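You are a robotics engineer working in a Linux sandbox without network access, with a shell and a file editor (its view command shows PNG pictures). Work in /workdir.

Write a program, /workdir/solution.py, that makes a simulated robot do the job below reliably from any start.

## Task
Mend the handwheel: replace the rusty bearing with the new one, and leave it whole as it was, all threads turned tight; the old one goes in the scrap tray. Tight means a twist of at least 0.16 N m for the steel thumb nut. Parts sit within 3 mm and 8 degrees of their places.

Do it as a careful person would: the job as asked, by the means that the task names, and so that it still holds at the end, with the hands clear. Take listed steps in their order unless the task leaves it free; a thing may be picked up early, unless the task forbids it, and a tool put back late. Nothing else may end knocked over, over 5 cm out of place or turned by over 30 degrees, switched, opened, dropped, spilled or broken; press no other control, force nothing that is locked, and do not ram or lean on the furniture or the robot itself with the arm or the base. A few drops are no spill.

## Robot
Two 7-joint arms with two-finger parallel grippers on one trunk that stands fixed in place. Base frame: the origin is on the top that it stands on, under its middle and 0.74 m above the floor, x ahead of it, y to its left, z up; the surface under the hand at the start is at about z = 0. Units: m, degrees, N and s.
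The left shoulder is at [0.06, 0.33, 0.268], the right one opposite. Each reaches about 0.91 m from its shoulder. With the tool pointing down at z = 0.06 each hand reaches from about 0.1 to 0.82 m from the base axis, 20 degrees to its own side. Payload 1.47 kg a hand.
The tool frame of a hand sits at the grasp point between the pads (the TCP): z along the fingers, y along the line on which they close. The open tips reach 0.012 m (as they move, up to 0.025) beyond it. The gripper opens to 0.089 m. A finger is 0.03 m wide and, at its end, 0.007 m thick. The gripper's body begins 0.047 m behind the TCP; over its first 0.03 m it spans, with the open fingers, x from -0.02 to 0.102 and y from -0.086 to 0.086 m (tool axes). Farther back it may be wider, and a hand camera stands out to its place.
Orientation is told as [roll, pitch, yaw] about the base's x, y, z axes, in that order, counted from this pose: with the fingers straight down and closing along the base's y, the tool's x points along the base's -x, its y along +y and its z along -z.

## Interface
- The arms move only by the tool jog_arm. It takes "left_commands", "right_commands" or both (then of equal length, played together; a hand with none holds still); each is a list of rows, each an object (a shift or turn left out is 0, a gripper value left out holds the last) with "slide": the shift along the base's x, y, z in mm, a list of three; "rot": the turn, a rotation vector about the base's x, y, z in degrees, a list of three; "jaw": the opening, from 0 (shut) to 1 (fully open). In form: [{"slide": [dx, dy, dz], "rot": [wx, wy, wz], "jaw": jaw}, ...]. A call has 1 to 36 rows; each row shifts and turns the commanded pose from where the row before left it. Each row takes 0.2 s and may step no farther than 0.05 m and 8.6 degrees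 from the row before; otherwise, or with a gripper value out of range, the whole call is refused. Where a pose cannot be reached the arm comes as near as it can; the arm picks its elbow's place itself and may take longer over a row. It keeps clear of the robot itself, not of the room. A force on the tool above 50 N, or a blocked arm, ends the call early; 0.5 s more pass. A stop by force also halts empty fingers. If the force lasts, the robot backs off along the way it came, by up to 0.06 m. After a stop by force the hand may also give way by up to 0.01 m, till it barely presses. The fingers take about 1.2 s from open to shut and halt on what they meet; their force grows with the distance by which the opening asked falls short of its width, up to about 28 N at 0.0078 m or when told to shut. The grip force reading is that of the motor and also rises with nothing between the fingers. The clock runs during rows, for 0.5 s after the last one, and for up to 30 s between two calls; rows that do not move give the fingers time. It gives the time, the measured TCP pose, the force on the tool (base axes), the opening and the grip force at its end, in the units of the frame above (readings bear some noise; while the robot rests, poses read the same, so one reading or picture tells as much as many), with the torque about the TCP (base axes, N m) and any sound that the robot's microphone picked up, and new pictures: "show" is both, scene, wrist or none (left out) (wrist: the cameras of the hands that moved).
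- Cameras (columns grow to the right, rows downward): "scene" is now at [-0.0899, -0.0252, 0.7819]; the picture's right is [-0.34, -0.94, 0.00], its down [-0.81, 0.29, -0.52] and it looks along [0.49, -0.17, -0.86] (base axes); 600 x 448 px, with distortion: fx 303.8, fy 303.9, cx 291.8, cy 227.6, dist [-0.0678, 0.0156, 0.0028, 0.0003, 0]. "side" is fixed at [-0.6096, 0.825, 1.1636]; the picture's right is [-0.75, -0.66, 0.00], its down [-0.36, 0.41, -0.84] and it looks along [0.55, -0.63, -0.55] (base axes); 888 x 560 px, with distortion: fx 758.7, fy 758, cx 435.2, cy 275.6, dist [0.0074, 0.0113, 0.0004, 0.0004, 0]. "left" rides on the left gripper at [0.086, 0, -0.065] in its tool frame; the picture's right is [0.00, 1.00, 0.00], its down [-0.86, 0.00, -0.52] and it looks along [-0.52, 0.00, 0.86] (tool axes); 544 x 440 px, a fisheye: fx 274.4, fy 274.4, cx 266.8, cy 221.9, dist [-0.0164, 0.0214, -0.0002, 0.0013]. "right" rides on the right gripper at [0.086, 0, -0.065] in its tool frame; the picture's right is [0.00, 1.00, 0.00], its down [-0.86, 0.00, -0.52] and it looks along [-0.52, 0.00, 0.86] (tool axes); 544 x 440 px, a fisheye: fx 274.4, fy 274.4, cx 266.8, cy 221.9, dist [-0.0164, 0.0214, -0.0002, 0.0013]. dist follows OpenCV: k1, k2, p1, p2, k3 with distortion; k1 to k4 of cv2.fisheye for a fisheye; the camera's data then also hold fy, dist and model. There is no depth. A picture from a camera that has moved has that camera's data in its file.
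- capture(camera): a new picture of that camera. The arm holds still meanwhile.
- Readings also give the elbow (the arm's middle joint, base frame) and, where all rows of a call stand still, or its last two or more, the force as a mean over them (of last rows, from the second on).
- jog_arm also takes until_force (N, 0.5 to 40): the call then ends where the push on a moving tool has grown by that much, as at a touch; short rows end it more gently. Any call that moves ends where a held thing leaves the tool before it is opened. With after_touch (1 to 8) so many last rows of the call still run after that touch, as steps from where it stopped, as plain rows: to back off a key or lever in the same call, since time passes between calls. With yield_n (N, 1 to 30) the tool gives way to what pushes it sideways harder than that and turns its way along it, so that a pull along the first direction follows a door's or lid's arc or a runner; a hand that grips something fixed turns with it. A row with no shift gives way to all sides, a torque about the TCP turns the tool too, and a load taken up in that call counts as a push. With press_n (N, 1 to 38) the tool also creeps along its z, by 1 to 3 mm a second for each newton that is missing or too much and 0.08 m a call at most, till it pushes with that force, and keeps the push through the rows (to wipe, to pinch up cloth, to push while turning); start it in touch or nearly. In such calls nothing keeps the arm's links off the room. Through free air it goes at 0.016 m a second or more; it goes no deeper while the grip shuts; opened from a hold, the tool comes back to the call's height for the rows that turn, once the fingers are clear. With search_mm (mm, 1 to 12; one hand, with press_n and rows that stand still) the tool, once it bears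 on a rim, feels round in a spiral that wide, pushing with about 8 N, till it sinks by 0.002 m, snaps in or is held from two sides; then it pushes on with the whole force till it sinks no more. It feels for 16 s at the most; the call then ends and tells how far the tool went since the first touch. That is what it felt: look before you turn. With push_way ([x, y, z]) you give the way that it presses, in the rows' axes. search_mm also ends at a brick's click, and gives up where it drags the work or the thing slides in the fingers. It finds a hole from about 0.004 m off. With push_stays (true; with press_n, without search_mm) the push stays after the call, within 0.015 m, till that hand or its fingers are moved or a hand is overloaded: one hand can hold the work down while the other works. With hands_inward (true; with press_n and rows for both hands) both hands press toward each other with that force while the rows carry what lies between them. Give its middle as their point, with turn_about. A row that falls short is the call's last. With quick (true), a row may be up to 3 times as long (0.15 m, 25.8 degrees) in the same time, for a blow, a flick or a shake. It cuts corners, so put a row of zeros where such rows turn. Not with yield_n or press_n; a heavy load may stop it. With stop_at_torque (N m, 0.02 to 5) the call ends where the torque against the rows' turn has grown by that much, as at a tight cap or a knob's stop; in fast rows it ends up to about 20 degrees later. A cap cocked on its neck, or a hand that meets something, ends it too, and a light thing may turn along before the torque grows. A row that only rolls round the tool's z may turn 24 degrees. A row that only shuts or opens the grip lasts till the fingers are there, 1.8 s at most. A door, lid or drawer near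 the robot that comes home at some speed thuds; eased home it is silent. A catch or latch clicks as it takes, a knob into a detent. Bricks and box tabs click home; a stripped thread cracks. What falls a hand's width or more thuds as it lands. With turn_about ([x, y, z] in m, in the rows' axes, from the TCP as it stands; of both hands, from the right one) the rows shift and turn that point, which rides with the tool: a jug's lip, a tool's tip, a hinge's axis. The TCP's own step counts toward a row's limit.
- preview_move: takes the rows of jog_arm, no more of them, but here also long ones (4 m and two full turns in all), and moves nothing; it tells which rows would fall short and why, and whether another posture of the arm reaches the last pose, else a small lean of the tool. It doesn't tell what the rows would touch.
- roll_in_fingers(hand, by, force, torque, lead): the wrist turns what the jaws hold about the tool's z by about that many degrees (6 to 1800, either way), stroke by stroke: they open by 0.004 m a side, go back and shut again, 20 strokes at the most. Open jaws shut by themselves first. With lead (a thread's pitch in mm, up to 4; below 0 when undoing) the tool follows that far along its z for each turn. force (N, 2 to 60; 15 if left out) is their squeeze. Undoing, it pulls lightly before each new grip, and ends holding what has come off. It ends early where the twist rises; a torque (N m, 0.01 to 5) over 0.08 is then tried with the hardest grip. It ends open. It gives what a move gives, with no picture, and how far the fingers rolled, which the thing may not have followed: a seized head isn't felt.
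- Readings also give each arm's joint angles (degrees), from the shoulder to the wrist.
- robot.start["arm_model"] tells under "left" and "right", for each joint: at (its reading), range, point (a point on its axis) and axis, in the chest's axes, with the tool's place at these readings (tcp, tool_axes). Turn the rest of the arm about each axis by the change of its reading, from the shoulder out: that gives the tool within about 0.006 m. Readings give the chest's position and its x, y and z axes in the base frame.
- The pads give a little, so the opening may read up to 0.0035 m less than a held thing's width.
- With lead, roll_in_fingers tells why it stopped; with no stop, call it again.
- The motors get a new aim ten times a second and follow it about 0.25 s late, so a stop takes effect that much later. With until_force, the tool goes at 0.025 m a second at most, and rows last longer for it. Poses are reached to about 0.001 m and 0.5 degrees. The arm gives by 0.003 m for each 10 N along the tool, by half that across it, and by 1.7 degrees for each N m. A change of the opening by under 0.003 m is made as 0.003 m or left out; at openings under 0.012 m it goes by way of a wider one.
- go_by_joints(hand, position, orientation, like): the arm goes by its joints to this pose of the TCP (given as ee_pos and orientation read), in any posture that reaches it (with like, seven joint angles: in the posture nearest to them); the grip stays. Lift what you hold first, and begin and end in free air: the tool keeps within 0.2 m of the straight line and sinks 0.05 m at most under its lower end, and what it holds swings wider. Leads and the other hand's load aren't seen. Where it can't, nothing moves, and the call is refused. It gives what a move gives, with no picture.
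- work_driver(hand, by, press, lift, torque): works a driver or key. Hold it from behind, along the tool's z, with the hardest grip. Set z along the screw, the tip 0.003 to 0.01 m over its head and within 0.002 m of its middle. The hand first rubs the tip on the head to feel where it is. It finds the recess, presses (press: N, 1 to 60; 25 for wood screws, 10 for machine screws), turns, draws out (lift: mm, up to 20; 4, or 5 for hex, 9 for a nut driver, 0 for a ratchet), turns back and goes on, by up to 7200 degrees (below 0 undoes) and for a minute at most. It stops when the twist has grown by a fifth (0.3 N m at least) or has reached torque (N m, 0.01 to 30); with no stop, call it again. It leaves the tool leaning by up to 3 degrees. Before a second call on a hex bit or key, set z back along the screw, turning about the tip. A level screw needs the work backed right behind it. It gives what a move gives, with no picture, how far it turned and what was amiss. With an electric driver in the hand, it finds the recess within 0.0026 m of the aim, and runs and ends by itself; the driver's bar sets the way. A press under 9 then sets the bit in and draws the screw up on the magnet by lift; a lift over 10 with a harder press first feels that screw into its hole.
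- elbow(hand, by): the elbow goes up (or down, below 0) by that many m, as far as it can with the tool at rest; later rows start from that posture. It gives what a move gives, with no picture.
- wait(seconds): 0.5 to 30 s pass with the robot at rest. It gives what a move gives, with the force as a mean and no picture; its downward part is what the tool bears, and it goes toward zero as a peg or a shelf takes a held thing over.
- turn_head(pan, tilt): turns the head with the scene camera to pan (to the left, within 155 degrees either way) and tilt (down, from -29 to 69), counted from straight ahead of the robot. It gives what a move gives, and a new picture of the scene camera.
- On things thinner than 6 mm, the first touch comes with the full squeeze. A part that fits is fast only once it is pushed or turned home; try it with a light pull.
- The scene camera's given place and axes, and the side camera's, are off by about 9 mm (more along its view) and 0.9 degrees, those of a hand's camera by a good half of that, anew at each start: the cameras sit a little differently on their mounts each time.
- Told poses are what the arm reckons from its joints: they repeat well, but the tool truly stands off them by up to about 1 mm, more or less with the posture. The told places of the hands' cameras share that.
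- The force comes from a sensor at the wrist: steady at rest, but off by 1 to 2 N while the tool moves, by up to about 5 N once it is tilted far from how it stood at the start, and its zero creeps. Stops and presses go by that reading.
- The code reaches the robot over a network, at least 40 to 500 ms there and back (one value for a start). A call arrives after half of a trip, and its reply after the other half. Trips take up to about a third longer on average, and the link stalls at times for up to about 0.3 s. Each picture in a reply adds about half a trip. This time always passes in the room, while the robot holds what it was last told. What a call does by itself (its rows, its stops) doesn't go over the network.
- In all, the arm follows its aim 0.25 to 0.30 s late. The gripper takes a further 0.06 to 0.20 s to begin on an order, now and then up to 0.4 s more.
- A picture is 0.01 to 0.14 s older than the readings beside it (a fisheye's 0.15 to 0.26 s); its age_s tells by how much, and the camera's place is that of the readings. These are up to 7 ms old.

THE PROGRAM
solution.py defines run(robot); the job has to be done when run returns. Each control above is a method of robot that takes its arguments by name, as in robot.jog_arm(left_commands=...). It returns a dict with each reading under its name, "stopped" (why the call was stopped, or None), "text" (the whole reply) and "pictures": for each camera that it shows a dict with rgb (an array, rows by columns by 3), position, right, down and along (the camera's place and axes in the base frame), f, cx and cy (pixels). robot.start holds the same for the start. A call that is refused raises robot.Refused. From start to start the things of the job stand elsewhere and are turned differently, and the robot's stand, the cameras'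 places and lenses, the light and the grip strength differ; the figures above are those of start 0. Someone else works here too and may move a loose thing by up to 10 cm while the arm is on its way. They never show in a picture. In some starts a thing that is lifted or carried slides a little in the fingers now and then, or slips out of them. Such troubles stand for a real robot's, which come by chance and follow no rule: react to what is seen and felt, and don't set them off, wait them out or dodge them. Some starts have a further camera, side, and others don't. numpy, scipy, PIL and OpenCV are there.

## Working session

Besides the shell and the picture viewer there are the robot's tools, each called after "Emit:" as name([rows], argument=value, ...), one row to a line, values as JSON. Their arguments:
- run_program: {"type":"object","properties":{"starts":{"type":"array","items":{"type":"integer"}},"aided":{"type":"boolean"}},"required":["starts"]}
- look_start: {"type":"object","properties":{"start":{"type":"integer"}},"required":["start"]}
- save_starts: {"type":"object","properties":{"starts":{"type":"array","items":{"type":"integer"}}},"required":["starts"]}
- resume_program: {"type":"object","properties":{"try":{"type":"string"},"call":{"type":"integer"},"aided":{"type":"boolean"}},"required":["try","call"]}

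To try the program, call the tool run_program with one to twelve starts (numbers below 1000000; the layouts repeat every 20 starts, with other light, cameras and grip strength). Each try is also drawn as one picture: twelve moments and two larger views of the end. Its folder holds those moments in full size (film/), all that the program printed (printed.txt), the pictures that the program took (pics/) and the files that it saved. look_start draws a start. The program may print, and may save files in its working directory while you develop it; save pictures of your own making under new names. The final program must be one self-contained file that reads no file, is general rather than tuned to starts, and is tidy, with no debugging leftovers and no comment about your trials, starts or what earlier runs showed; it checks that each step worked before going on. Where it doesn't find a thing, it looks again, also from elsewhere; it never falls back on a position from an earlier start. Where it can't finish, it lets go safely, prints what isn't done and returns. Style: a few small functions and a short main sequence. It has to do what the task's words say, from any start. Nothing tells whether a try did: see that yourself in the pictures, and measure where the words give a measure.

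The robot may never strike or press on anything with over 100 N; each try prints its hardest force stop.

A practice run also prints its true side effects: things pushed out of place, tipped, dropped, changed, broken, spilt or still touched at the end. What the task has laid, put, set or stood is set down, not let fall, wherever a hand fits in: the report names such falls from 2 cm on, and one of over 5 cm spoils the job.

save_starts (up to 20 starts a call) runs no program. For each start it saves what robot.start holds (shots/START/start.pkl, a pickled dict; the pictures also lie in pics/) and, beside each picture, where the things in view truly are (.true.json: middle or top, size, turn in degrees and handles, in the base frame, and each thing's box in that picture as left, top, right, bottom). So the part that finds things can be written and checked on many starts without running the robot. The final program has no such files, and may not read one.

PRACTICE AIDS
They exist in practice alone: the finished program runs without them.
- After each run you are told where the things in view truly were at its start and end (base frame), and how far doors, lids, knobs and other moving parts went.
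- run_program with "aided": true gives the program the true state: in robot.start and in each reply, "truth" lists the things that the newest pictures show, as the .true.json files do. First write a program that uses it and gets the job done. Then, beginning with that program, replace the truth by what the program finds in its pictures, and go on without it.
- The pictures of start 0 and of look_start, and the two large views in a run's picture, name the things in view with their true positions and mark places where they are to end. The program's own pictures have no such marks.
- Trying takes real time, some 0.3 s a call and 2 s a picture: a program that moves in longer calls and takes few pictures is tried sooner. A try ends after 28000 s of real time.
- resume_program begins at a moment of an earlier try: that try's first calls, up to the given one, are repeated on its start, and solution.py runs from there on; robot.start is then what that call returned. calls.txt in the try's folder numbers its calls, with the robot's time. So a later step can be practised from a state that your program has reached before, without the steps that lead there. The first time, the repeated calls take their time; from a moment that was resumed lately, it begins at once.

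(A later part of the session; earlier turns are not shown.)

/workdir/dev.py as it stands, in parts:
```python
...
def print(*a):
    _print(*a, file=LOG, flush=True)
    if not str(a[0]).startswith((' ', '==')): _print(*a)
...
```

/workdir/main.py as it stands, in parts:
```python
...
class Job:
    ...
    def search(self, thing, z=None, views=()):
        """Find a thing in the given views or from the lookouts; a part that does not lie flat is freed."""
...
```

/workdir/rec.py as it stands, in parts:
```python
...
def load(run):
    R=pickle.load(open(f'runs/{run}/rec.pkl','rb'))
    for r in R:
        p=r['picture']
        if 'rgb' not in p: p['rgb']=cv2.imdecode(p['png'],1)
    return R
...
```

```bash
cd /workdir && sed -n 92,176p runs/026_start51/log.txt | cut -c1-330
```

```text
 PLAN nut [ 0.34   -0.17    0.0175] yaw 149 swing 30 3.3s
  #87 187s jog11  p[0.3407, -0.1705, 0.2093] o[-0.4, 0.1, 149.1] F[0.0, 0.1, -0.7] M[-0.01, 0.0, 0.01] g0.0308 J[18, 31, 55, 92, -27, 71, 47] 
  #88 189s elb0 by=0.2 p[0.3406, -0.1702, 0.2093] o[-0.4, 0.1, 149.2] F[0.1, -0.2, -0.8] M[0.03, 0.01, 0.01] g0.0308 J[32, 24, 35, 92, -15, 68, 40] left hand out of reach, approached as far as the arm can: row 1
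 GRIP nut #89 point [-0.   0.  11.1] fit [-0.   0.  10.9] 0.0  lean 0.0 -> 0.0 m0.99 top [ 0.3406 -0.1701  0.1984] TRUE [0.341, -0.17, 0.19] yaw -136.0 tilt 0 z [0.181, 0.198] OFF [ 0.2 -0.2 -0.6]
  #90 192s jog7  p[0.3397, -0.1708, 0.0576] o[0.0, 0.1, 149.1] F[0.0, 0.1, -0.9] M[-0.01, -0.01, 0.0] g0.0308 J[35, 36, 30, 102, -23, 48, 45] 
  #91 196s jog18 until_force=3 p[0.3402, -0.1709, 0.0284] o[0.0, 0.1, 149.1] F[0.1, -0.3, 0.3] M[0.0, -0.01, 0.01] g0.0308 J[36, 39, 28, 102, -24, 45, 46] stopped in row 18 (left hand): TOUCH; the commanded pose now lies on the row's line, as far along as the tool got
  #92 198s jog1  jaw0.044 p[0.3402, -0.1709, 0.0283] o[0.0, 0.1, 149.1] F[-0.1, 0.1, 0.2] M[-0.01, -0.02, 0.01] g0.0444 J[36, 39, 28, 102, -25, 45, 46] 
  #93 200s jog8  p[0.3403, -0.17, 0.2105] o[0.3, -0.1, 149.1] F[0.0, 0.0, -0.2] M[0.0, -0.01, 0.01] g0.0444 J[33, 24, 34, 93, -14, 68, 39] 
== turn_over nut 
  #94 202s jog6  p[0.3433, -0.1732, 0.0702] o[-0.2, -25.0, 149.2] F[-0.1, -1.0, 0.4] M[0.12, -0.04, -0.05] g0.0444 J[39, 55, 29, 66, -11, 86, 34] 
  #95 206s jog14 until_force=4 p[0.3448, -0.1736, 0.0307] o[-0.3, -25.0, 149.2] F[-0.2, -0.9, 0.4] M[0.11, -0.05, -0.05] g0.0444 J[40, 58, 28, 67, -12, 82, 34] 
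  #96 208s jog1  jaw0.000 p[0.3448, -0.1736, 0.0309] o[-0.2, -25.0, 149.2] F[-0.4, -1.3, 0.8] M[0.13, -0.03, -0.04] g0.0308 J[39, 58, 28, 67, -12, 82, 34] 
  #97 210s jog3  p[0.3448, -0.1729, 0.0671] o[-0.2, -25.0, 149.2] F[-0.2, -1.0, -0.4] M[0.12, -0.06, -0.05] g0.0308 J[39, 55, 29, 66, -11, 86, 34] 
  #98 213s jog13  p[0.3217, -0.1598, 0.049] o[0.3, 65.0, 148.9] F[0.5, 1.7, -0.9] M[-0.1, 0.02, -0.22] g0.0308 J[74, 27, -1, 130, -127, 49, 161] 
  #99 217s jog23 until_force=3 p[0.3226, -0.1599, 0.027] o[0.3, 64.9, 148.9] F[1.7, 1.8, 0.0] M[-0.06, 0.14, -0.29] g0.0308 J[74, 31, 0, 129, -129, 51, 163] stopped in row 14 (left hand): TOUCH; the commanded pose now lies on the row's line, as far along as the tool got
  #100 218s jog1  jaw0.048 p[0.3216, -0.1599, 0.0273] o[0.3, 64.7, 149.3] F[0.9, 2.0, 0.8] M[-0.06, 0.11, -0.28] g0.0484 J[74, 31, 0, 129, -128, 51, 163] 
  #101 220s jog3  p[0.3216, -0.1592, 0.0674] o[1.0, 65.3, 150.0] F[0.4, 1.7, -0.4] M[-0.13, -0.02, -0.23] g0.0484 J[73, 24, 0, 131, -126, 49, 159] 
  #102 223s jog13  p[0.354, -0.1808, 0.0724] o[-0.1, -24.9, 149.1] F[-0.4, -1.2, 0.6] M[0.15, -0.09, -0.07] g0.0484 J[42, 57, 26, 60, -10, 88, 32] 
  #103 227s jog14 until_force=4 p[0.3538, -0.179, 0.0313] o[-0.3, -24.9, 149.2] F[-0.1, -0.8, 0.7] M[0.09, -0.06, -0.03] g0.0484 J[42, 60, 25, 62, -10, 84, 32] 
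  #104 229s jog1  jaw0.000 p[0.3539, -0.1787, 0.0312] o[-0.2, -24.9, 149.2] F[-0.3, -0.9, 0.8] M[0.1, -0.06, -0.03] g0.0308 J[42, 60, 25, 62, -10, 84, 32] 
  #105 230s jog2  p[0.3545, -0.179, 0.0613] o[0.2, -24.8, 149.0] F[-0.1, -0.9, -0.3] M[0.1, -0.06, -0.04] g0.0308 J[42, 57, 26, 62, -9, 86, 32] 
  #106 234s jog13  p[0.327, -0.1626, 0.0609] o[0.4, 64.5, 149.7] F[0.6, 1.7, -0.9] M[-0.11, 0.03, -0.23] g0.0308 J[83, 26, -11, 129, -125, 44, 161] 
  #107 239s jog23 until_force=3 p[0.3275, -0.163, 0.0241] o[0.3, 64.5, 149.7] F[0.7, 1.6, 0.4] M[-0.05, 0.08, -0.17] g0.0308 J[84, 32, -11, 127, -127, 46, 166] stopped in row 22 (left hand): TOUCH; the commanded pose now lies on the row's line, as far along as the tool got
  #108 241s jog1  jaw0.048 p[0.3276, -0.163, 0.0242] o[0.0, 64.7, 149.4] F[1.3, 1.2, 1.3] M[-0.04, 0.19, -0.21] g0.0484 J[84, 33, -11, 127, -127, 46, 166] 
  #109 242s jog3  p[0.3263, -0.1622, 0.064] o[-0.1, 64.9, 149.3] F[0.7, 1.7, -0.3] M[-0.13, 0.01, -0.24] g0.0484 J[83, 26, -11, 130, -125, 45, 160] 
  #110 245s jog10  p[0.3407, -0.1717, 0.1004] o[0.1, 0.3, 149.1] F[-0.2, -0.1, 0.1] M[0.01, -0.05, 0.02] g0.0484 J[46, 29, 17, 101, -11, 51, 37] 
PUT 
== recover nut
  #112 247s jog1  jaw0.048 p[0.3407, -0.1716, 0.1003] o[0.1, 0.3, 149.2] F[-0.2, 0.0, 0.2] M[0.0, -0.03, 0.01] g0.0484 J[46, 29, 17, 101, -11, 51, 37] 
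== search nut
  #114 250s jog8  p[0.34, -0.1714, 0.3107] o[0.1, 0.4, 149.1] F[0.2, 0.0, 0.0] M[0.0, 0.02, 0.01] g0.0484 J[46, 20, 20, 78, -7, 82, 34] 
  #115 254s jog17  p[0.3009, -0.12, 0.3103] o[-0.2, 24.7, 28.0] F[0.1, -0.4, 0.6] M[0.07, -0.03, -0.01] g0.0484 J[28, 9, 25, 96, 21, 80, -103] 
 LOCATE nut #116 [ 0.34   -0.1725  0.0175] -> [ 0.3403 -0.1726  0.0175] 144.3 m1.00 
== reach nut 
  #117 256s jog1  jaw0.048 p[0.3008, -0.12, 0.3105] o[-0.2, 24.7, 28.1] F[0.0, -0.3, 0.7] M[0.07, -0.05, 0.0] g0.0484 J[28, 9, 24, 96, 21, 80, -103] 
 PLAN nut [ 0.3403 -0.1726  0.0175] yaw 149 swing 30 0.4s
  #120 259s jog5  p[0.3001, -0.1208, 0.2094] o[0.1, 24.8, 28.2] F[-0.1, -0.4, 0.5] M[0.07, -0.05, 0.0] g0.0484 J[29, 13, 25, 108, 21, 66, -108] 
  #121 263s jog17  p[0.3405, -0.1718, 0.2102] o[0.3, -0.1, 149.1] F[0.0, -0.2, -0.2] M[0.03, -0.01, 0.01] g0.0484 J[51, 21, 12, 93, -4, 66, 33] 
 LOCATE nut #122 [ 0.3403 -0.1726  0.0175] -> [ 0.3419 -0.1718  0.0175] 144.3 m1.00 
  #123 266s jog6  p[0.3415, -0.1718, 0.068] o[0.0, 0.1, 149.0] F[-0.1, 0.0, 0.0] M[0.0, -0.02, 0.01] g0.0484 J[51, 32, 11, 102, -8, 47, 35] 
 LOCATE nut #124 [ 0.3419 -0.1718  0.0175] -> [ 0.3438 -0.1729  0.0175] 144.3 m0.87 
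 SIDE nut #124 (True, array([ 0.3404, -0.1708,  0.0175])) 
  #125 268s jog2  p[0.3415, -0.1703, 0.0543] o[-0.4, 0.1, 149.5] F[0.0, 0.1, 0.1] M[-0.01, -0.01, 0.01] g0.0484 J[52, 33, 10, 102, -8, 46, 36] 
  #126 270s jog4 until_force=5 p[0.3403, -0.1712, 0.0346] o[-0.4, 0.2, 149.5] F[-0.1, 0.2, -0.2] M[-0.03, -0.02, 0.01] g0.0484 J[52, 35, 10, 103, -9, 43, 36] 
  #127 271s jog3 until_force=4 p[0.3399, -0.1712, 0.0286] o[-0.4, 0.2, 149.5] F[-0.1, -0.2, 0.1] M[0.04, -0.03, 0.01] g0.0484 J[52, 36, 10, 103, -9, 43, 36] 
  #128 273s jog1  jaw0.000 p[0.3398, -0.1711, 0.0287] o[-0.4, 0.2, 149.5] F[0.0, -0.2, 0.1] M[0.03, -0.01, 0.01] g0.0308 J[52, 36, 10, 103, -9, 43, 36] 
== take_afresh nut 
== lift nut
  #129 276s jog8  p[0.3397, -0.1705, 0.2097] o[0.3, -0.1, 149.5] F[0.1, -0.1, -0.9] M[0.02, 0.0, 0.01] g0.0308 J[50, 21, 13, 93, -5, 66, 33] 
== park nut
 PLAN nut [ 0.34   -0.17    0.0175] yaw 149 swing 30 2.7s
  #134 280s jog2  p[0.3398, -0.1703, 0.2102] o[0.1, 0.4, 149.0] F[-0.1, 0.0, -1.1] M[0.01, -0.03, 0.01] g0.0308 J[50, 21, 13, 94, -5, 66, 33] 
 GRIP nut #135 point [ 0.3 -0.  11.2] fit [ 0.3 -0.  11.1] 0.0  lean 0.2 -> 0.2 m0.75 top [ 0.3401 -0.1705  0.1991] TRUE [0.341, -0.171, 0.19] yaw -106.0 tilt 179 z [0.181, 0.199] OFF [ 0.9 -0.1  0.3] BIG
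  #136 283s jog7  p[0.3395, -0.1694, 0.0585] o[0.0, 0.1, 149.5] F[0.1, -0.1, -1.0] M[0.02, 0.0, 0.01] g0.0308 J[51, 32, 11, 103, -8, 46, 36] 
  #137 287s jog18 until_force=3 p[0.3399, -0.1692, 0.0287] o[0.0, 0.1, 149.5] F[0.2, -0.1, 0.1] M[-0.02, -0.02, 0.0] g0.0308 J[51, 35, 11, 103, -9, 42, 36] stopped in row 18 (left hand): TOUCH; the commanded pose now lies on the row's line, as far along as the tool got
  #138 289s jog1  jaw0.044 p[0.3399, -0.1692, 0.0287] o[0.0, 0.1, 149.5] F[0.1, 0.1, -0.2] M[-0.01, 0.0, 0.01] g0.0432 J[51, 35, 11, 103, -9, 42, 36] 
  #139 291s jog8  p[0.3394, -0.1693, 0.2104] o[0.0, 0.2, 149.5] F[0.0, -0.1, 0.0] M[0.02, 0.0, 0.01] g0.0436 J[50, 21, 13, 94, -5, 66, 34] 
== turn_over nut 
  #140 293s jog6  p[0.3445, -0.1722, 0.0695] o[-0.4, -25.2, 149.3] F[-0.2, -1.0, 0.2] M[0.13, -0.06, -0.05] g0.0432 J[48, 52, 14, 66, 0, 85, 28] 
  #141 297s jog14 until_force=4 p[0.3445, -0.1722, 0.0307] o[-0.4, -25.1, 149.3] F[-0.3, -1.1, 0.4] M[0.14, -0.09, -0.06] g0.0432 J[48, 55, 14, 68, 0, 81, 27] 
  #142 299s jog1  jaw0.000 p[0.3444, -0.1723, 0.0308] o[-0.4, -25.1, 149.3] F[-0.4, -1.1, 0.5] M[0.13, -0.1, -0.06] g0.0308 J[48, 55, 14, 68, 0, 81, 27] 
  #143 300s jog3  p[0.3443, -0.1712, 0.0669] o[0.1, -25.0, 149.1] F[-0.3, -1.0, -0.6] M[0.13, -0.08, -0.05] g0.0308 J[48, 52, 14, 68, 0, 84, 28] 
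  #144 305s jog13  p[0.3245, -0.1643, 0.0603] o[0.2, 51.8, 149.2] F[0.4, 1.4, -1.2] M[-0.14, -0.01, -0.15] g0.0308 J[106, 41, -26, 128, 60, -31, -3] the left forearm leant on something, up to 24 N stops so far: 1 stopped in row 12 (left hand): the arm was blocked (forearm on something outside)
  #145 306s jog3  p[0.3262, -0.1668, 0.0666] o[1.0, 53.4, 150.1] F[0.5, 1.5, -1.1] M[-0.14, 0.0, -0.17] g0.0308 J[106, 42, -25, 128, 60, -32, -3] the left forearm leant on something, up to 45 N hardest press of base, trunk or arm so far: 42 N stops so far: 2 stopped in row 2 (left hand): the arm was blocked (forearm on something
Trying again: the hand did not get to [ 0.322 -0.158  0.05 ].
== park nut
 PLAN nut [ 0.12   -0.09    0.0175] yaw 173 swing 75 1.7s
  #148 309s jog6  p[0.3254, -0.1666, 0.2083] o[-0.3, 53.2, 149.7] F[0.3, 1.4, -1.2] M[-0.14, 0.0, -0.15] g0.0308 J[112, 24, -32, 115, 107, -31, -63] the left forearm leant on something, up to 12 N hardest press of base, trunk or arm so far: 42 N stops so far: 2
  #149 313s jog12  p[0.1253, -0.092, 0.2108] o[0.3, -25.0, 172.8] F[-0.1, -0.9, -0.2] M[0.13, -0.07, -0.04] g0.0308 J[38, 39, 49, 83, 176, -76, -104] hardest press of base, trunk or arm so far: 42 N stops so far: 2
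  #150 319s jog36  p[0.1253, -0.0917, 0.2107] o[-0.3, -25.0, 9.0] F[-0.1, 0.4, -1.3] M[-0.04, -0.06, -0.01] g0.0308 J[63, 32, 47, 95, 134, -80, 132] left hand out of reach, approached as far as the arm can: row 26 (row 26: the arm would meet the other arm; short by 0.0 m and 8.0 degrees) hardest press of base, trunk or arm so fa
  #151 320s jog11  p[0.1253, -0.0916, 0.2109] o[-0.3, -25.0, 8.9] F[-0.1, 0.4, -1.3] M[-0.05, -0.06, -0.01] g0.0308 J[63, 32, 48, 95, 134, -80, 132] left hand out of reach, approached as far as the arm can: row 1 (row 1: the arm would meet the other arm; short by 0.0 m and 8.0 degrees) hardest press of base, trunk or arm so far:
Trying again: the hand did not get to [ 0.125 -0.091  0.21 ].
== park nut
 PLAN nut [0.28   0.35   0.0175] yaw 200 swing 15 1.2s
  #154 327s jog23  p[0.2829, 0.3534, 0.2114] o[-0.1, -25.3, -159.3] F[0.0, -0.6, -0.2] M[0.1, -0.06, -0.03] g0.0308 J[104, -67, -72, 128, 143, -95, -102] hardest press of base, trunk or arm so far: 42 N stops so far: 2
  #155 329s elb0 by=0.2 p[0.2829, 0.3532, 0.2112] o[-0.1, -25.2, -159.2] F[0.0, -0.4, -0.3] M[0.08, -0.06, -0.01] g0.0308 J[100, -20, -100, 123, 171, -77, -151] left hand out of reach, approached as far as the arm can: row 1 hardest press of base, trunk or arm so far: 42 N stops so far: 2
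 GRIP nut #156 point [ 4.7 -0.  22.1] fit [ 1.4 -0.  15. ] 0.0 SLID lean -25.1 -> -25.1 m0.24 top [0.2781 0.3514 0.1971] TRUE [0.279, 0.352, 0.189] yaw -54.0 tilt 180 z [0.18, 0.197] OFF [-2.7 -0.2 -8.2] BIG
  #157 331s jog6  p[0.2852, 0.3512, 0.061] o[0.2, -25.1, -159.9] F[0.1, -0.5, -0.1] M[0.09, -0.05, -0.01] g0.0308 J[118, -42, -115, 130, 148, -60, -132] hardest press of base, trunk or arm so far: 42 N stops so far: 2
  #158 336s jog18 until_force=3 p[0.2856, 0.3513, 0.0313] o[0.1, -25.1, -159.9] F[-0.1, -0.6, 1.0] M[0.11, -0.05, -0.02] g0.0308 J[121, -46, -118, 130, 144, -58, -129] hardest press of base, trunk or arm so far: 42 N stops so far: 2 stopped in row 18 (left hand): TOUCH; the commanded pose now lies on the row's line, as far along
  #159 337s jog1  jaw0.044 p[0.2856, 0.3513, 0.0312] o[0.1, -25.1, -159.9] F[0.0, -0.6, 0.6] M[0.1, -0.06, -0.03] g0.0444 J[121, -46, -118, 130, 144, -58, -129] hardest press of base, trunk or arm so far: 42 N stops so far: 2
  #160 340s jog7  p[0.2853, 0.3517, 0.2102] o[0.2, -25.0, -160.3] F[-0.1, -0.6, 0.5] M[0.1, -0.05, -0.02] g0.0444 J[99, -31, -91, 124, 163, -79, -139] hardest press of base, trunk or arm so far: 42 N stops so far: 2
FETCHED 
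== reach washer 
  #162 341s jog1  jaw0.046 p[0.2855, 0.3518, 0.2101] o[0.2, -25.1, -160.3] F[0.0, -0.4, 0.5] M[0.07, -0.04, -0.01] g0.0444 J[99, -31, -91, 124, 163, -79, -139] hardest press of base, trunk or arm so far: 42 N stops so far: 2
== unwind
```

```bash
cd /workdir && python - <<'E'
import pickle
R=pickle.load(open('runs/026_start48/rec.pkl','rb'))
seen=set()
for r in R:
    p=r['picture']
    if p['n'] in seen: continue
    seen.add(p['n'])
    for t in p['truth'] or []:
        if 'leaflet' in t['name'] and 'centre' in t: print(p['n'],t['centre'],t['yaw'],t['tilt'])
E
sed -n 26,34p runs/026_start48/log.txt | cut -c1-250
```

```text
6 [0.538, 0.188, 0.133] -90.0 0
8 [0.538, 0.188, 0.133] -90.0 0
10 [0.538, 0.188, 0.133] -90.0 0
12 [0.538, 0.188, 0.133] -90.0 0
14 [0.538, 0.188, 0.133] -90.0 0
16 [0.538, 0.188, 0.133] -90.0 0
18 [0.538, 0.188, 0.133] -90.0 0
20 [0.538, 0.188, 0.133] -90.0 0
25 [0.538, 0.188, 0.133] -90.0 0
88 [0.538, 0.188, 0.133] -90.0 0
110 [0.538, 0.188, 0.133] -90.0 0
123 [0.538, 0.188, 0.133] -90.0 0
125 [0.538, 0.188, 0.133] -90.0 0
137 [0.538, 0.188, 0.133] -90.0 0
171 [0.538, 0.188, 0.133] -90.0 0
173 [0.538, 0.188, 0.133] -90.0 0
183 [0.538, 0.188, 0.133] -90.0 0
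188 [0.538, 0.188, 0.133] -90.0 0
220 [0.538, 0.188, 0.133] -90.0 0
233 [0.538, 0.188, 0.133] -90.0 0
241 [0.538, 0.188, 0.133] -90.0 0
290 [0.539, 0.187, 0.133] -90.0 0
324 [0.551, 0.187, 0.133] -87.0 0
326 [0.551, 0.187, 0.133] -87.0 0
331 [0.551, 0.187, 0.133] -87.0 0
337 [0.551, 0.187, 0.133] -87.0 0
342 [0.551, 0.187, 0.133] -87.0 0
 LOCATE new bearing #12 [ 0.3575 -0.0075  0.014 ] -> [ 0.3569 -0.0092  0.014 ] 0.0 m1.00 TRUE [0.357, -0.009, 0.007] yaw 178.0 tilt 0 z [0.0, 0.014]
 LOCATE new bearing #14 [ 0.36  -0.01   0.014] -> [ 0.358  -0.0088  0.014 ] 0.0 m0.49 TRUE [0.357, -0.009, 0.007] yaw 178.0 tilt 0 z [0.0, 0.014]
 PLAN rusty bearing [ 0.4497 -0.118   0.044 ] yaw 206 swing 75 9.7s
  #23 54s jog2  p[0.2797, 0.0722, 0.2099] o[-0.2, 0.0, 20.6] F[0.1, 0.1, -0.2] M[-0.01, 0.02, 0.0] g0.0887 J[44, -25, 5, 144, 3, 61, -112] 
  #24 59s jog25  p[0.441, -0.1222, 0.2099] o[0.3, 30.2, -154.2] F[0.0, -0.2, -0.4] M[0.04, -0.05, 0.01] g0.0887 J[43, 24, 21, 94, -42, 68, 106] 
== search tray
 LOCATE tray #25 [ 0.4525 -0.1225  0.024 ] -> [ 0.4516 -0.1185  0.024 ] 89.6 m1.00 TRUE [0.452, -0.12, 0.012] yaw -90.0 tilt 0 z [0.0, 0.024]
== unscrew nut
== reach nut
```

```bash
cd /workdir && cat > fk.py <<'E'
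import pickle, numpy as np, re, glob, sys
from scipy.spatial.transform import Rotation
np.set_printoptions(precision=3, suppress=True, linewidth=200)
S=pickle.load(open('shots/0/start.pkl','rb')); M=S['arm_model']['left']
def fk(J):
    pts=np.array(M['point']+[M['tcp']],float)
    for i in reversed(range(7)):
        R=Rotation.from_rotvec(np.multiply(M['axis'][i],J[i]-M['at'][i]),degrees=True); p=np.array(M['point'][i])
        pts[i+1:]=R.apply(pts[i+1:]-p)+p
    return pts+[0,0,0.268]
if __name__=='__main__':
    print(fk(M['at'])); print(M['range'])
    for f in sorted(glob.glob('runs/02[456]_*/log.txt')):
        for l in open(f):
            m=re.search(r'#(\d+) .*until_force=3 p\[([^]]*)\] o\[([^]]*)\].* J\[([^]]*)\]',l)
            if m and eval(m[3])[1]>60:
                J=eval(m[4]); P=fk(J); tcp=np.array(eval(m[2])); sw=(eval(m[3])[2]-180-np.degrees(np.arctan2(tcp[1]-.33,tcp[0]-.06))+180)%360-180
                print(f[5:16],m[1],'tcp',tcp,'swing %.0f'%sw,'elbow',P[3],'wrist',P[5],J)
E
python fk.py
```

```text
[[ 0.06   0.33   0.268]
 [ 0.06   0.33   0.268]
 [ 0.057  0.334  0.561]
 [ 0.086  0.29   0.562]
 [ 0.273  0.006  0.651]
 [ 0.273  0.006  0.651]
 [ 0.315 -0.057  0.554]
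 [ 0.315 -0.057  0.404]]
[[-175.0, 175.0], [-116.0, 118.0], [-175.0, 175.0], [-3.0, 181.0], [-175.0, 175.0], [-95.0, 178.0], [-175.0, 175.0]]
024_start48 169 tcp [ 0.304 -0.112  0.036] swing -121 elbow [0.308 0.18  0.336] wrist [ 0.504 -0.072  0.188] (26, 68, 30, 66, 16, 99, -136)
024_start48 177 tcp [ 0.298 -0.111  0.033] swing -121 elbow [0.312 0.187 0.337] wrist [ 0.503 -0.065  0.185] (24, 68, 32, 68, 14, 97, -135)
024_start48 207 tcp [ 0.303 -0.112  0.035] swing -122 elbow [0.328 0.209 0.318] wrist [ 0.513 -0.058  0.186] (17, 73, 45, 67, 3, 97, -129)
024_start48 215 tcp [ 0.297 -0.111  0.033] swing -121 elbow [0.327 0.209 0.319] wrist [ 0.506 -0.063  0.186] (17, 73, 46, 68, 2, 96, -128)
024_start53 169 tcp [0.365 0.13  0.024] swing 138 elbow [0.221 0.138 0.429] wrist [ 0.391 -0.064  0.198] (50, 47, 0, 97, -24, 98, 165)
024_start53 177 tcp [0.365 0.135 0.024] swing 137 elbow [0.219 0.137 0.43 ] wrist [ 0.392 -0.057  0.194] (51, 47, -2, 98, -23, 96, 164)
024_start53 208 tcp [0.366 0.129 0.024] swing 138 elbow [0.261 0.17  0.418] wrist [ 0.403 -0.061  0.195] (35, 50, 18, 95, -33, 103, 173)
024_start53 216 tcp [0.365 0.134 0.025] swing 137 elbow [0.261 0.175 0.423] wrist [ 0.404 -0.052  0.195] (34, 49, 18, 97, -33, 102, 173)
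024_start53 277 tcp [ 0.129 -0.071  0.032] swing -47 elbow [0.337 0.404 0.347] wrist [0.211 0.117 0.19 ] (-25, 71, 71, 154, 45, 0, -143)
024_start53 285 tcp [ 0.124 -0.076  0.026] swing -47 elbow [0.342 0.419 0.3  ] wrist [0.199 0.151 0.125] (-26, 78, 56, 155, -30, -4, -85)
024_start53 318 tcp [ 0.125 -0.072  0.031] swing -47 elbow [0.34  0.423 0.307] wrist [0.199 0.151 0.135] (-27, 77, 58, 156, -26, -2, -88)
024_start53 326 tcp [ 0.121 -0.076  0.025] swing -47 elbow [0.342 0.421 0.294] wrist [0.201 0.154 0.115] (-26, 79, 54, 154, -38, -3, -79)
025_start41 96 tcp [0.26  0.139 0.024] swing -110 elbow [0.231 0.224 0.488] wrist [0.428 0.231 0.198] (38, 33, -24, 130, 45, 87, -175)
025_start41 104 tcp [0.255 0.136 0.024] swing -108 elbow [0.23  0.223 0.487] wrist [0.422 0.227 0.193] (38, 33, -23, 131, 46, 87, -175)
025_start41 169 tcp [0.26  0.139 0.024] swing -110 elbow [0.238 0.241 0.49 ] wrist [0.429 0.233 0.195] (31, 32, -17, 130, 43, 85, -173)
025_start41 177 tcp [0.255 0.137 0.025] swing -108 elbow [0.232 0.239 0.494] wrist [0.425 0.234 0.201] (33, 31, -19, 131, 44, 85, -174)
025_start41 273 tcp [0.177 0.153 0.032] swing -110 elbow [0.232 0.572 0.279] wrist [0.367 0.273 0.155] (116, -84, -112, 142, -37, 80, -106)
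025_start41 281 tcp [0.173 0.153 0.025] swing -108 elbow [0.239 0.565 0.303] wrist [0.361 0.272 0.153] (118, -79, -114, 143, -35, 76, -109)
025_start41 336 tcp [0.179 0.154 0.031] swing -110 elbow [0.256 0.448 0.458] wrist [0.362 0.249 0.189] (138, -44, -124, 144, -1, 66, -140)
025_start41 396 tcp [0.178 0.155 0.032] swing -110 elbow [0.254 0.467 0.448] wrist [0.358 0.257 0.186] (134, -47, -122, 145, -4, 66, -137)
025_start41 404 tcp [0.173 0.152 0.024] swing -108 elbow [0.259 0.461 0.447] wrist [0.355 0.251 0.182] (136, -47, -123, 145, -4, 64, -138)
025_start43 99 tcp [0.326 0.35  0.024] swing -110 elbow [0.243 0.394 0.494] wrist [0.371 0.534 0.198] (-14, 31, -20, 132, 44, 85, -175)
025_start43 107 tcp [0.324 0.344 0.024] swing -108 elbow [0.243 0.394 0.494] wrist [0.367 0.532 0.195] (-14, 31, -20, 133, 44, 85, -175)
025_start43 209 tcp [0.234 0.242 0.032] swing -110 elbow [0.088 0.62  0.328] wrist [0.338 0.439 0.162] (86, -74, -114, 145, -32, 76, -113)
025_start43 217 tcp [0.229 0.239 0.025] swing -109 elbow [0.077 0.625 0.303] wrist [0.335 0.44  0.154] (84, -79, -114, 145, -36, 78, -110)
025_start43 257 tcp [0.235 0.243 0.034] swing -110 elbow [0.078 0.624 0.309] wrist [0.338 0.441 0.16 ] (84, -78, -113, 145, -34, 79, -110)
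025_start43 265 tcp [0.231 0.24  0.026] swing -110 elbow [0.077 0.626 0.298] wrist [0.339 0.443 0.152] (84, -80, -114, 144, -37, 79, -109)
025_start46 97 tcp [0.18  0.201 0.025] swing -97 elbow [0.062 0.621 0.204] wrist [0.316 0.388 0.137] (81, -98, -116, 150, -51, 88, -96)
025_start46 105 tcp [0.174 0.198 0.026] swing -96 elbow [0.061 0.623 0.214] wrist [0.309 0.387 0.135] (81, -96, -117, 151, -51, 86, -96)
025_start48 98 tcp [0.178 0.201 0.024] swing -97 elbow [0.056 0.622 0.209] wrist [0.314 0.395 0.137] (80, -97, -116, 150, -51, 87, -96)
025_start48 106 tcp [0.173 0.197 0.024] swing -95 elbow [0.061 0.624 0.219] wrist [0.309 0.389 0.136] (81, -95, -117, 151, -51, 86, -97)
025_start48 279 tcp [ 0.14  -0.148  0.03 ] swing -93 elbow [0.341 0.255 0.334] wrist [ 0.344 -0.051  0.161] (6, 72, 60, 106, 0, 59, -115)
025_start48 287 tcp [ 0.133 -0.149  0.026] swing -92 elbow [0.342 0.254 0.324] wrist [ 0.332 -0.053  0.154] (6, 74, 61, 107, -3, 58, -113)
025_start48 325 tcp [0.139 0.134 0.032] swing -94 elbow [0.24  0.556 0.342] wrist [0.32  0.264 0.164] (119, -71, -115, 151, -29, 65, -111)
025_start48 615 tcp [0.137 0.136 0.033] swing -95 elbow [0.179 0.24  0.526] wrist [0.318 0.194 0.207] (42, 20, -14, 149, 44, 76, -175)
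025_start48 623 tcp [0.131 0.132 0.025] swing -93 elbow [0.184 0.239 0.523] wrist [0.31  0.193 0.199] (40, 21, -11, 150, 45, 74, -175)
026_start41 98 tcp [0.413 0.107 0.024] swing -94 elbow [0.284 0.348 0.464] wrist [0.495 0.288 0.19 ] (-8, 39, 15, 117, 47, 73, -153)
026_start41 106 tcp [0.409 0.103 0.026] swing -93 elbow [0.283 0.353 0.464] wrist [0.49  0.283 0.19 ] (-10, 39, 18, 118, 46, 71, -152)
026_start41 145 tcp [0.414 0.108 0.024] swing -93 elbow [0.285 0.376 0.458] wrist [0.495 0.296 0.189] (-17, 41, 24, 117, 42, 69, -149)
026_start41 153 tcp [0.409 0.102 0.026] swing -92 elbow [0.284 0.389 0.455] wrist [0.491 0.292 0.188] (-21, 42, 29, 118, 39, 67, -148)
026_start41 249 tcp [0.354 0.193 0.034] swing 93 elbow [0.221 0.219 0.492] wrist [0.275 0.018 0.21 ] (27, 32, 30, 131, -59, 88, 171)
026_start41 257 tcp [0.355 0.198 0.024] swing 93 elbow [0.221 0.21  0.488] wrist [0.273 0.025 0.194] (30, 33, 26, 132, -59, 86, 171)
026_start41 297 tcp [0.352 0.192 0.031] swing 94 elbow [0.252 0.235 0.475] wrist [0.271 0.017 0.2  ] (17, 38, 41, 131, -63, 95, 174)
026_start41 305 tcp [0.355 0.198 0.026] swing 92 elbow [0.243 0.23  0.48 ] wrist [0.271 0.023 0.198] (20, 36, 37, 132, -63, 91, 173)
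026_start43 101 tcp [0.326 0.351 0.024] swing -110 elbow [0.248 0.391 0.491] wrist [0.368 0.539 0.196] (-12, 32, -23, 132, 44, 86, -176)
026_start43 109 tcp [0.324 0.345 0.025] swing -108 elbow [0.245 0.387 0.494] wrist [0.368 0.531 0.199] (-11, 31, -23, 133, 45, 86, -175)
026_start43 198 tcp [0.328 0.35  0.024] swing -109 elbow [0.247 0.393 0.491] wrist [0.367 0.539 0.195] (-13, 32, -22, 132, 44, 86, -175)
026_start43 206 tcp [0.325 0.346 0.026] swing -109 elbow [0.244 0.389 0.494] wrist [0.367 0.532 0.198] (-12, 31, -22, 133, 44, 86, -175)
026_start43 300 tcp [0.3   0.248 0.035] swing -63 elbow [0.072 0.518 0.499] wrist [0.244 0.436 0.203] (79, -34, -115, 164, 43, 41, -156)
026_start43 308 tcp [0.3   0.242 0.032] swing -63 elbow [0.174 0.372 0.54 ] wrist [0.267 0.428 0.206] (-17, 14, -8, 161, 70, 68, -175)
026_start43 348 tcp [0.297 0.249 0.033] swing -64 elbow [0.018 0.563 0.448] wrist [0.219 0.436 0.191] (68, -48, -114, 167, 16, 33, -137)
026_start43 356 tcp [0.3   0.243 0.033] swing -63 elbow [0.036 0.559 0.456] wrist [0.229 0.432 0.192] (72, -46, -114, 166, 24, 34, -143)
026_start47 164 tcp [0.364 0.392 0.024] swing -109 elbow [0.037 0.611 0.364] wrist [0.325 0.606 0.162] (76, -66, -119, 128, -12, 68, -122)
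026_start47 172 tcp [0.362 0.386 0.024] swing -108 elbow [0.048 0.605 0.382] wrist [0.324 0.601 0.166] (78, -62, -121, 129, -8, 67, -125)
026_start47 210 tcp [0.363 0.392 0.025] swing -110 elbow [0.237 0.437 0.482] wrist [0.372 0.585 0.194] (-28, 34, -12, 125, 43, 85, -169)
026_start47 218 tcp [0.362 0.386 0.027] swing -109 elbow [0.237 0.429 0.486] wrist [0.374 0.577 0.198] (-26, 33, -13, 126, 44, 86, -170)
026_start47 256 tcp [0.364 0.39  0.025] swing -108 elbow [0.228 0.444 0.485] wrist [0.368 0.584 0.195] (-32, 33, -8, 126, 42, 84, -168)
026_start47 264 tcp [0.362 0.386 0.026] swing -108 elbow [0.233 0.436 0.486] wrist [0.373 0.578 0.196] (-29, 33, -10, 126, 43, 84, -169)
026_start47 361 tcp [0.303 0.008 0.032] swing -48 elbow [0.186 0.25  0.526] wrist [0.322 0.203 0.206] (36, 20, -10, 149, 102, 66, -168)
026_start47 369 tcp [0.303 0.003 0.026] swing -47 elbow [0.203 0.261 0.52 ] wrist [0.322 0.196 0.196] (25, 22, 2, 148, 102, 61, -169)
026_start47 407 tcp [0.303 0.007 0.032] swing -46 elbow [0.208 0.295 0.524] wrist [0.321 0.201 0.205] (7, 21, 19, 149, 99, 56, -169)
026_start47 415 tcp [0.302 0.002 0.025] swing -46 elbow [0.24  0.337 0.505] wrist [0.325 0.191 0.197] (-13, 29, 40, 147, 97, 46, -172)
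026_start48 98 tcp [ 0.241 -0.094  0.024] swing -123 elbow [0.312 0.198 0.355] wrist [ 0.449 -0.074  0.18 ] (21, 65, 39, 81, 8, 92, -136)
026_start48 106 tcp [ 0.236 -0.094  0.024] swing -121 elbow [0.314 0.202 0.355] wrist [ 0.443 -0.071  0.176] (20, 65, 40, 83, 8, 91, -135)
026_start48 147 tcp [ 0.242 -0.092  0.024] swing -122 elbow [0.332 0.225 0.328] wrist [ 0.45  -0.068  0.174] (13, 72, 52, 82, -4, 91, -127)
026_start48 155 tcp [ 0.235 -0.093  0.025] swing -122 elbow [0.334 0.229 0.328] wrist [ 0.446 -0.062  0.168] (12, 72, 52, 84, -3, 90, -127)
026_start48 251 tcp [ 0.259 -0.073  0.031] swing -122 elbow [0.318 0.222 0.37 ] wrist [ 0.464 -0.04   0.186] (16, 62, 39, 86, 9, 90, -136)
026_start48 259 tcp [ 0.254 -0.072  0.026] swing -121 elbow [0.325 0.231 0.363] wrist [ 0.459 -0.04   0.186] (13, 64, 44, 87, 5, 88, -133)
026_start48 300 tcp [ 0.258 -0.073  0.031] swing -121 elbow [0.348 0.27  0.313] wrist [ 0.473 -0.025  0.169] (3, 76, 59, 86, -10, 90, -122)
026_start48 308 tcp [ 0.254 -0.072  0.025] swing -122 elbow [0.348 0.27  0.313] wrist [ 0.467 -0.026  0.167] (3, 76, 59, 87, -11, 90, -122)
026_start51 99 tcp [ 0.323 -0.16   0.027] swing 31 elbow [0.114 0.142 0.492] wrist [ 0.166 -0.041  0.197] (74, 31, 0, 129, -129, 51, 163)
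026_start51 107 tcp [ 0.328 -0.163  0.024] swing 31 elbow [0.091 0.133 0.489] wrist [ 0.171 -0.05   0.2  ] (84, 32, -11, 127, -127, 46, 166)
026_start52 100 tcp [0.286 0.211 0.024] swing -80 elbow [0.217 0.333 0.521] wrist [0.336 0.396 0.197] (5, 22, -18, 150, 60, 75, -175)
026_start52 108 tcp [0.284 0.205 0.025] swing -79 elbow [0.213 0.33  0.524] wrist [0.333 0.39  0.199] (6, 21, -18, 151, 61, 75, -175)
026_start52 146 tcp [0.287 0.211 0.024] swing -80 elbow [0.217 0.333 0.521] wrist [0.336 0.396 0.197] (5, 22, -18, 150, 60, 76, -175)
026_start52 154 tcp [0.284 0.205 0.024] swing -78 elbow [0.217 0.328 0.521] wrist [0.338 0.391 0.198] (7, 22, -19, 150, 61, 76, -175)
026_start52 302 tcp [0.248 0.066 0.032] swing -63 elbow [0.175 0.223 0.521] wrist [0.327 0.242 0.205] (54, 23, -35, 151, 83, 79, -172)
026_start52 310 tcp [0.247 0.061 0.026] swing -62 elbow [0.186 0.232 0.519] wrist [0.323 0.238 0.196] (46, 23, -26, 151, 82, 76, -172)
026_start52 348 tcp [0.248 0.066 0.032] swing -63 elbow [0.19  0.267 0.528] wrist [0.321 0.241 0.204] (30, 19, -11, 152, 79, 70, -170)
026_start52 356 tcp [0.244 0.062 0.029] swing -62 elbow [0.195 0.278 0.528] wrist [0.32  0.241 0.202] (22, 19, -3, 152, 78, 67, -170)
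```

```bash
cd /workdir && sed -n 253,332p runs/026_start48/log.txt | grep "^  #" | sed 's/stopped in row.*TOUCH.*/TOUCH/; s/ M\[[^]]*\]//' | cut -c1-190; ls runs/026_start48/film
```

```text
  #240 426s jog19  p[0.241, -0.0695, 0.2102] o[0.1, 0.1, -5.9] F[-0.3, -0.2, -1.6] g0.0569 J[39, -5, 26, 125, 3, 60, -122] 
  #242 429s jog7  p[0.2399, -0.0704, 0.0553] o[0.0, 0.0, -5.9] F[-0.3, -0.1, -1.6] g0.0569 J[40, 13, 25, 135, -10, 34, -113] 
  #243 433s jog18 until_force=3 p[0.24, -0.0704, 0.0254] o[0.1, 0.1, -5.9] F[-0.3, -0.1, -1.6] g0.0569 J[42, 17, 23, 135, -14, 30, -110] TOUCH
  #244 434s jog1  jaw0.070 p[0.24, -0.0705, 0.0255] o[0.1, 0.0, -5.9] F[-0.3, -0.1, 0.2] g0.0697 J[42, 17, 23, 135, -14, 30, -110] 
  #245 436s jog8  p[0.2396, -0.07, 0.2104] o[-0.2, -0.2, -5.8] F[-0.2, -0.1, 0.0] g0.0697 J[37, -6, 28, 126, 3, 59, -122] 
  #246 438s jog6  p[0.2372, -0.0704, 0.0682] o[-0.3, -24.8, -5.4] F[-0.4, -0.2, 0.2] g0.0697 J[41, 9, 32, 140, -54, 34, -67] 
  #247 442s jog14 until_force=4 p[0.237, -0.0701, 0.0289] o[-0.3, -24.8, -5.4] F[-0.2, 0.1, 0.3] g0.0697 J[43, 16, 28, 138, -66, 33, -58] 
  #248 444s jog1  jaw0.000 p[0.237, -0.0701, 0.0291] o[-0.3, -24.8, -5.4] F[0.1, -0.1, 0.5] g0.0569 J[43, 16, 29, 138, -66, 33, -58] 
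  #249 445s jog3  p[0.2365, -0.07, 0.0639] o[0.3, -24.8, -6.2] F[-0.2, 0.0, -1.5] g0.0569 J[41, 10, 32, 140, -55, 34, -67] 
  #250 448s jog13  p[0.2595, -0.0722, 0.0481] o[0.3, 64.9, -5.4] F[-0.2, -0.2, -1.6] g0.0569 J[15, 60, 40, 87, 10, 91, -135] 
  #251 451s jog23 until_force=3 p[0.2586, -0.0732, 0.031] o[0.3, 64.9, -5.5] F[-0.1, -0.7, 0.6] g0.0569 J[16, 62, 39, 86, 9, 90, -136] TOUCH
  #252 452s jog1  jaw0.074 p[0.2589, -0.0723, 0.0311] o[0.2, 64.9, -5.5] F[-0.3, -0.5, 0.3] g0.0743 J[16, 62, 39, 86, 9, 90, -136] 
  #253 453s jog3  p[0.2586, -0.0726, 0.0711] o[0.2, 64.9, -5.5] F[-0.1, -0.3, 0.1] g0.0743 J[14, 58, 41, 88, 10, 92, -134] 
  #254 457s jog13  p[0.2247, -0.0685, 0.082] o[-0.1, -25.0, -5.9] F[-0.4, -0.3, 0.2] g0.0743 J[36, 6, 39, 141, -51, 35, -69] 
  #255 460s jog14 until_force=4 p[0.2252, -0.069, 0.0431] o[-0.1, -24.9, -5.9] F[-0.3, -0.1, 0.2] g0.0743 J[38, 14, 36, 140, -63, 35, -59] 
  #256 462s jog1  jaw0.000 p[0.2252, -0.0687, 0.0432] o[-0.1, -25.0, -5.9] F[-0.3, 0.0, 0.5] g0.0560 J[38, 14, 36, 140, -63, 35, -59] 
  #257 463s jog2  p[0.2245, -0.0689, 0.0578] o[0.0, -24.9, -5.9] F[-0.2, -0.1, -1.7] g0.0560 J[37, 11, 37, 140, -58, 35, -63] 
  #258 466s jog13  p[0.2541, -0.0714, 0.0603] o[0.6, 64.8, -5.4] F[-0.1, -0.5, -1.6] g0.0560 J[12, 61, 45, 89, 6, 91, -132] 
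  #259 471s jog23 until_force=3 p[0.2538, -0.0721, 0.0262] o[0.5, 64.6, -5.4] F[-0.1, 0.1, -0.6] g0.0560 J[13, 64, 44, 87, 5, 88, -133] TOUCH
  #260 472s jog1  jaw0.074 p[0.254, -0.0713, 0.0263] o[0.4, 64.6, -5.5] F[-0.3, -0.2, 1.2] g0.0736 J[13, 64, 44, 87, 4, 88, -133] 
  #261 473s jog3  p[0.2534, -0.0715, 0.0662] o[0.4, 65.1, -5.5] F[-0.3, -0.6, 0.4] g0.0736 J[11, 60, 46, 89, 6, 91, -132] 
  #262 476s jog10  p[0.2399, -0.0707, 0.0999] o[-0.1, 0.2, -5.9] F[-0.4, -0.1, 0.3] g0.0736 J[13, 9, 53, 133, -11, 42, -112] 
  #264 477s jog1  jaw0.074 p[0.24, -0.0707, 0.0998] o[-0.1, 0.3, -5.9] F[-0.5, -0.1, 0.3] g0.0736 J[13, 9, 53, 133, -11, 42, -112] 
  #266 479s jog9  p[0.2402, -0.0707, 0.3105] o[-0.2, 0.3, -5.9] F[-0.3, 0.0, 0.2] g0.0736 J[12, -12, 49, 112, 10, 77, -128] 
  #267 481s jog7  p[0.301, -0.1198, 0.3096] o[0.3, 25.0, 28.0] F[-0.5, 0.1, 0.2] g0.0736 J[8, 12, 48, 96, 16, 80, -100] 
  #268 482s elb0 by=0.2 p[0.3007, -0.1197, 0.3096] o[0.3, 25.0, 27.9] F[-0.4, 0.2, 0.2] g0.0736 J[8, 12, 48, 96, 16, 80, -100] left hand out of reach, approached as far as the arm can: row 1
  #270 484s jog1  jaw0.074 p[0.3007, -0.1197, 0.3096] o[0.3, 25.0, 27.9] F[-0.5, 0.1, 0.4] g0.0736 J[8, 12, 48, 96, 16, 80, -100] 
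  #273 486s jog5  p[0.2999, -0.1201, 0.2102] o[-0.2, 25.0, 28.0] F[-0.3, -0.1, 0.2] g0.0736 J[9, 16, 47, 109, 15, 64, -104] 
  #274 488s jog8  p[0.2405, -0.0672, 0.2102] o[0.0, 0.0, -20.5] F[-0.4, -0.1, 0.4] g0.0736 J[13, -8, 51, 126, 8, 60, -141] 
  #275 489s elb0 by=0.2 p[0.2405, -0.0675, 0.2104] o[0.0, 0.0, -20.4] F[-0.3, 0.0, 0.3] g0.0736 J[13, -8, 51, 126, 8, 60, -141] left hand out of reach, approached as far as the arm can: row 
  #277 491s jog6  p[0.2398, -0.0698, 0.0654] o[0.0, 0.1, -20.4] F[-0.4, -0.1, 0.2] g0.0736 J[17, 15, 48, 134, -18, 37, -121] 
  #279 492s jog2  p[0.2409, -0.0704, 0.0532] o[0.0, 0.0, -20.4] F[-0.4, 0.0, 0.2] g0.0736 J[19, 17, 46, 134, -21, 35, -119] 
  #280 494s jog5 until_force=5 p[0.2398, -0.0701, 0.0315] o[0.0, 0.0, -20.4] F[-0.3, 0.0, 0.4] g0.0736 J[22, 21, 43, 134, -26, 33, -116] 
  #281 495s jog3 until_force=4 p[0.2396, -0.0699, 0.0251] o[0.0, 0.0, -20.4] F[-0.2, 0.0, 0.5] g0.0736 J[22, 22, 42, 134, -28, 32, -115] 
  #282 497s jog1  jaw0.000 p[0.2398, -0.07, 0.0253] o[-0.1, 0.0, -20.8] F[-0.1, -0.1, 0.7] g0.0580 J[22, 22, 42, 134, -28, 32, -115] 
  #283 499s jog8  p[0.2392, -0.0699, 0.2101] o[0.2, -0.3, -20.8] F[-0.5, -0.2, -1.4] g0.0580 J[12, -8, 53, 125, 7, 60, -140] 
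  #288 502s jog3  p[0.24, -0.0702, 0.2099] o[0.2, 0.2, -5.7] F[-0.4, -0.1, -1.5] g0.0580 J[10, -8, 54, 125, 7, 60, -126] 
  #289 503s elb0 by=0.2 p[0.24, -0.0702, 0.2099] o[0.2, 0.2, -5.8] F[-0.4, -0.1, -1.6] g0.0580 J[10, -8, 54, 125, 7, 60, -126] left hand out of reach, approached as far as the arm can: row 1
  #291 505s jog7  p[0.2397, -0.07, 0.0548] o[-0.1, 0.0, -5.7] F[-0.2, -0.1, -1.5] g0.0580 J[15, 18, 50, 134, -24, 36, -102] 
  #292 509s jog18 until_force=3 p[0.2399, -0.0699, 0.0252] o[-0.1, 0.0, -5.7] F[-0.5, 0.8, 1.0] g0.0580 J[19, 23, 45, 134, -31, 33, -98] TOUCH
  #293 510s jog1  jaw0.070 p[0.2398, -0.07, 0.0251] o[-0.1, -0.1, -5.7] F[-0.2, 0.0, 0.3] g0.0700 J[19, 23, 45, 134, -31, 33, -98] 
  #294 512s jog8  p[0.2399, -0.0705, 0.2101] o[-0.1, -0.1, -5.7] F[-0.2, -0.1, 0.2] g0.0700 J[5, -9, 58, 125, 9, 60, -127] 
  #295 514s jog6  p[0.2369, -0.0695, 0.0684] o[0.1, -24.8, -5.9] F[-0.2, -0.1, 0.3] g0.0700 J[13, 15, 61, 139, -63, 41, -63] 
  #296 518s jog14 until_force=4 p[0.2369, -0.0695, 0.0294] o[0.1, -24.7, -5.9] F[-0.2, 0.0, 0.3] g0.0700 J[19, 24, 54, 138, -74, 43, -54] 
  #297 520s jog1  jaw0.000 p[0.2372, -0.0694, 0.0295] o[0.1, -25.1, -5.8] F[-0.5, 0.9, 1.7] g0.0580 J[19, 24, 54, 138, -74, 43, -54] 
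  #298 521s jog3  p[0.2368, -0.0688, 0.0633] o[0.1, -25.0, -5.8] F[0.1, 0.0, -1.8] g0.0580 J[14, 16, 59, 139, -64, 41, -61] 
  #299 524s jog13  p[0.258, -0.0725, 0.0471] o[0.5, 64.9, -4.9] F[0.0, -0.6, -1.5] g0.0580 J[2, 74, 60, 87, -9, 90, -121] 
  #300 527s jog22 until_force=3 p[0.2577, -0.0734, 0.0312] o[0.5, 64.9, -4.9] F[-0.1, -0.5, 1.2] g0.0580 J[3, 76, 59, 86, -10, 90, -122] the left forearm leant on something, up to 4 N TOUCH
  #301 528s jog1  jaw0.074 p[0.2577, -0.0734, 0.0311] o[0.5, 64.9, -4.9] F[0.1, -0.5, 0.4] g0.0736 J[3, 76, 59, 86, -10, 90, -122] 
  #302 529s jog3  p[0.2577, -0.0728, 0.0707] o[-0.6, 65.0, -6.5] F[0.0, -0.4, 0.2] g0.0736 J[2, 72, 62, 88, -8, 92, -120] 
  #303 532s jog13  p[0.2262, -0.0684, 0.0831] o[-0.2, -24.8, -5.6] F[-0.2, -0.1, 0.2] g0.0736 J[11, 10, 64, 140, -56, 40, -66] 
  #304 536s jog14 until_force=4 p[0.2243, -0.0681, 0.0425] o[-0.1, -24.8, -5.6] F[-0.2, -0.1, 0.2] g0.0736 J[18, 20, 56, 139, -70, 42, -55] 
  #305 538s jog1  jaw0.000 p[0.2245, -0.0684, 0.0429] o[-0.1, -24.8, -5.6] F[-0.2, 0.0, 0.5] g0.0563 J[18, 20, 56, 139, -70, 42, -55] 
  #306 539s jog2  p[0.2246, -0.0678, 0.058] o[0.2, -25.3, -5.9] F[-0.2, 0.2, -1.6] g0.0563 J[16, 16, 59, 140, -65, 42, -58] 
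  #307 542s jog13  p[0.2539, -0.0718, 0.0602] o[-0.4, 65.4, -6.3] F[0.0, -0.4, -1.6] g0.0563 J[2, 74, 62, 88, -9, 91, -120] 
  #308 547s jog23 until_force=3 p[0.2538, -0.0721, 0.0255] o[-0.6, 65.2, -6.4] F[0.2, -0.3, -0.7] g0.0563 J[3, 76, 59, 87, -11, 90, -122] TOUCH
  #309 548s jog1  jaw0.074 p[0.2538, -0.0721, 0.0257] o[-0.7, 65.2, -6.5] F[0.0, -0.3, 1.1] g0.0740 J[3, 76, 59, 87, -11, 90, -122] 
  #310 549s jog3  p[0.2539, -0.0714, 0.0662] o[0.5, 64.9, -5.2] F[0.2, -0.3, 0.2] g0.0740 J[1, 72, 62, 89, -9, 91, -120] 
  #311 552s jog10  p[0.2402, -0.0697, 0.0992] o[-0.2, 0.4, -5.7] F[-0.2, -0.2, 0.1] g0.0740 J[-10, 24, 77, 132, -32, 47, -96] 
  #312 552s jog1  jaw0.074 p[0.2402, -0.0697, 0.0992] o[-0.2, 0.4, -5.7] F[0.0, 0.0, 0.1] g0.0740 J[-10, 24, 77, 132, -32, 47, -96] 
00_0s.png
01_26s.png
02_73s.png
03_101s.png
04_129s.png
05_167s.png
06_210s.png
07_261s.png
08_324s.png
09_402s.png
10_502s.png
11_591s.png
```

```bash
cd /workdir && sed -n 158,166p runs/026_start51/calls.txt | cut -c1-150; cat > solution.py <<'E'
import numpy as np
def show(tag, r): print(tag, r['left_ee_pos'], r['left_orientation'], r['left_joint angles'], r['stopped'])
def run(robot):
    show('start', robot.start)
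    r = robot.jog_arm(left_commands=[{"slide":[0,0,30]}]*5); show('up', r)
    for pos, ori, like in [([0.3,0.0,0.4],[0,0,126],[54,0,0,95,0,85,0]), ([0.35,0.3,0.4],[0,0,175],[5,-10,0,110,0,80,0]), ([0.3,0.0,0.5],[0,0,126],[54,0,0,95,0,85,0]), ([0.45,0.1,0.45],[0,0,150],[30,10,0,80,0,85,0])]:
        try:
            r = robot.go_by_joints(hand='left', position=pos, orientation=ori, like=like); show('joints', r); print(r['text'][-300:])
            if r['left_joint angles'][5] > 0 and abs(r['left_joint angles'][2]) < 40: break
        except robot.Refused as e: print('refused', e)
E
```

```text
158 335.8 s jog_arm
159 337.4 s jog_arm
160 339.7 s jog_arm
161 340.0 s capture
162 341.3 s jog_arm
163 341.7 s preview_move
164 342.0 s preview_move
165 343.3 s jog_arm
166 343.6 s preview_move
```

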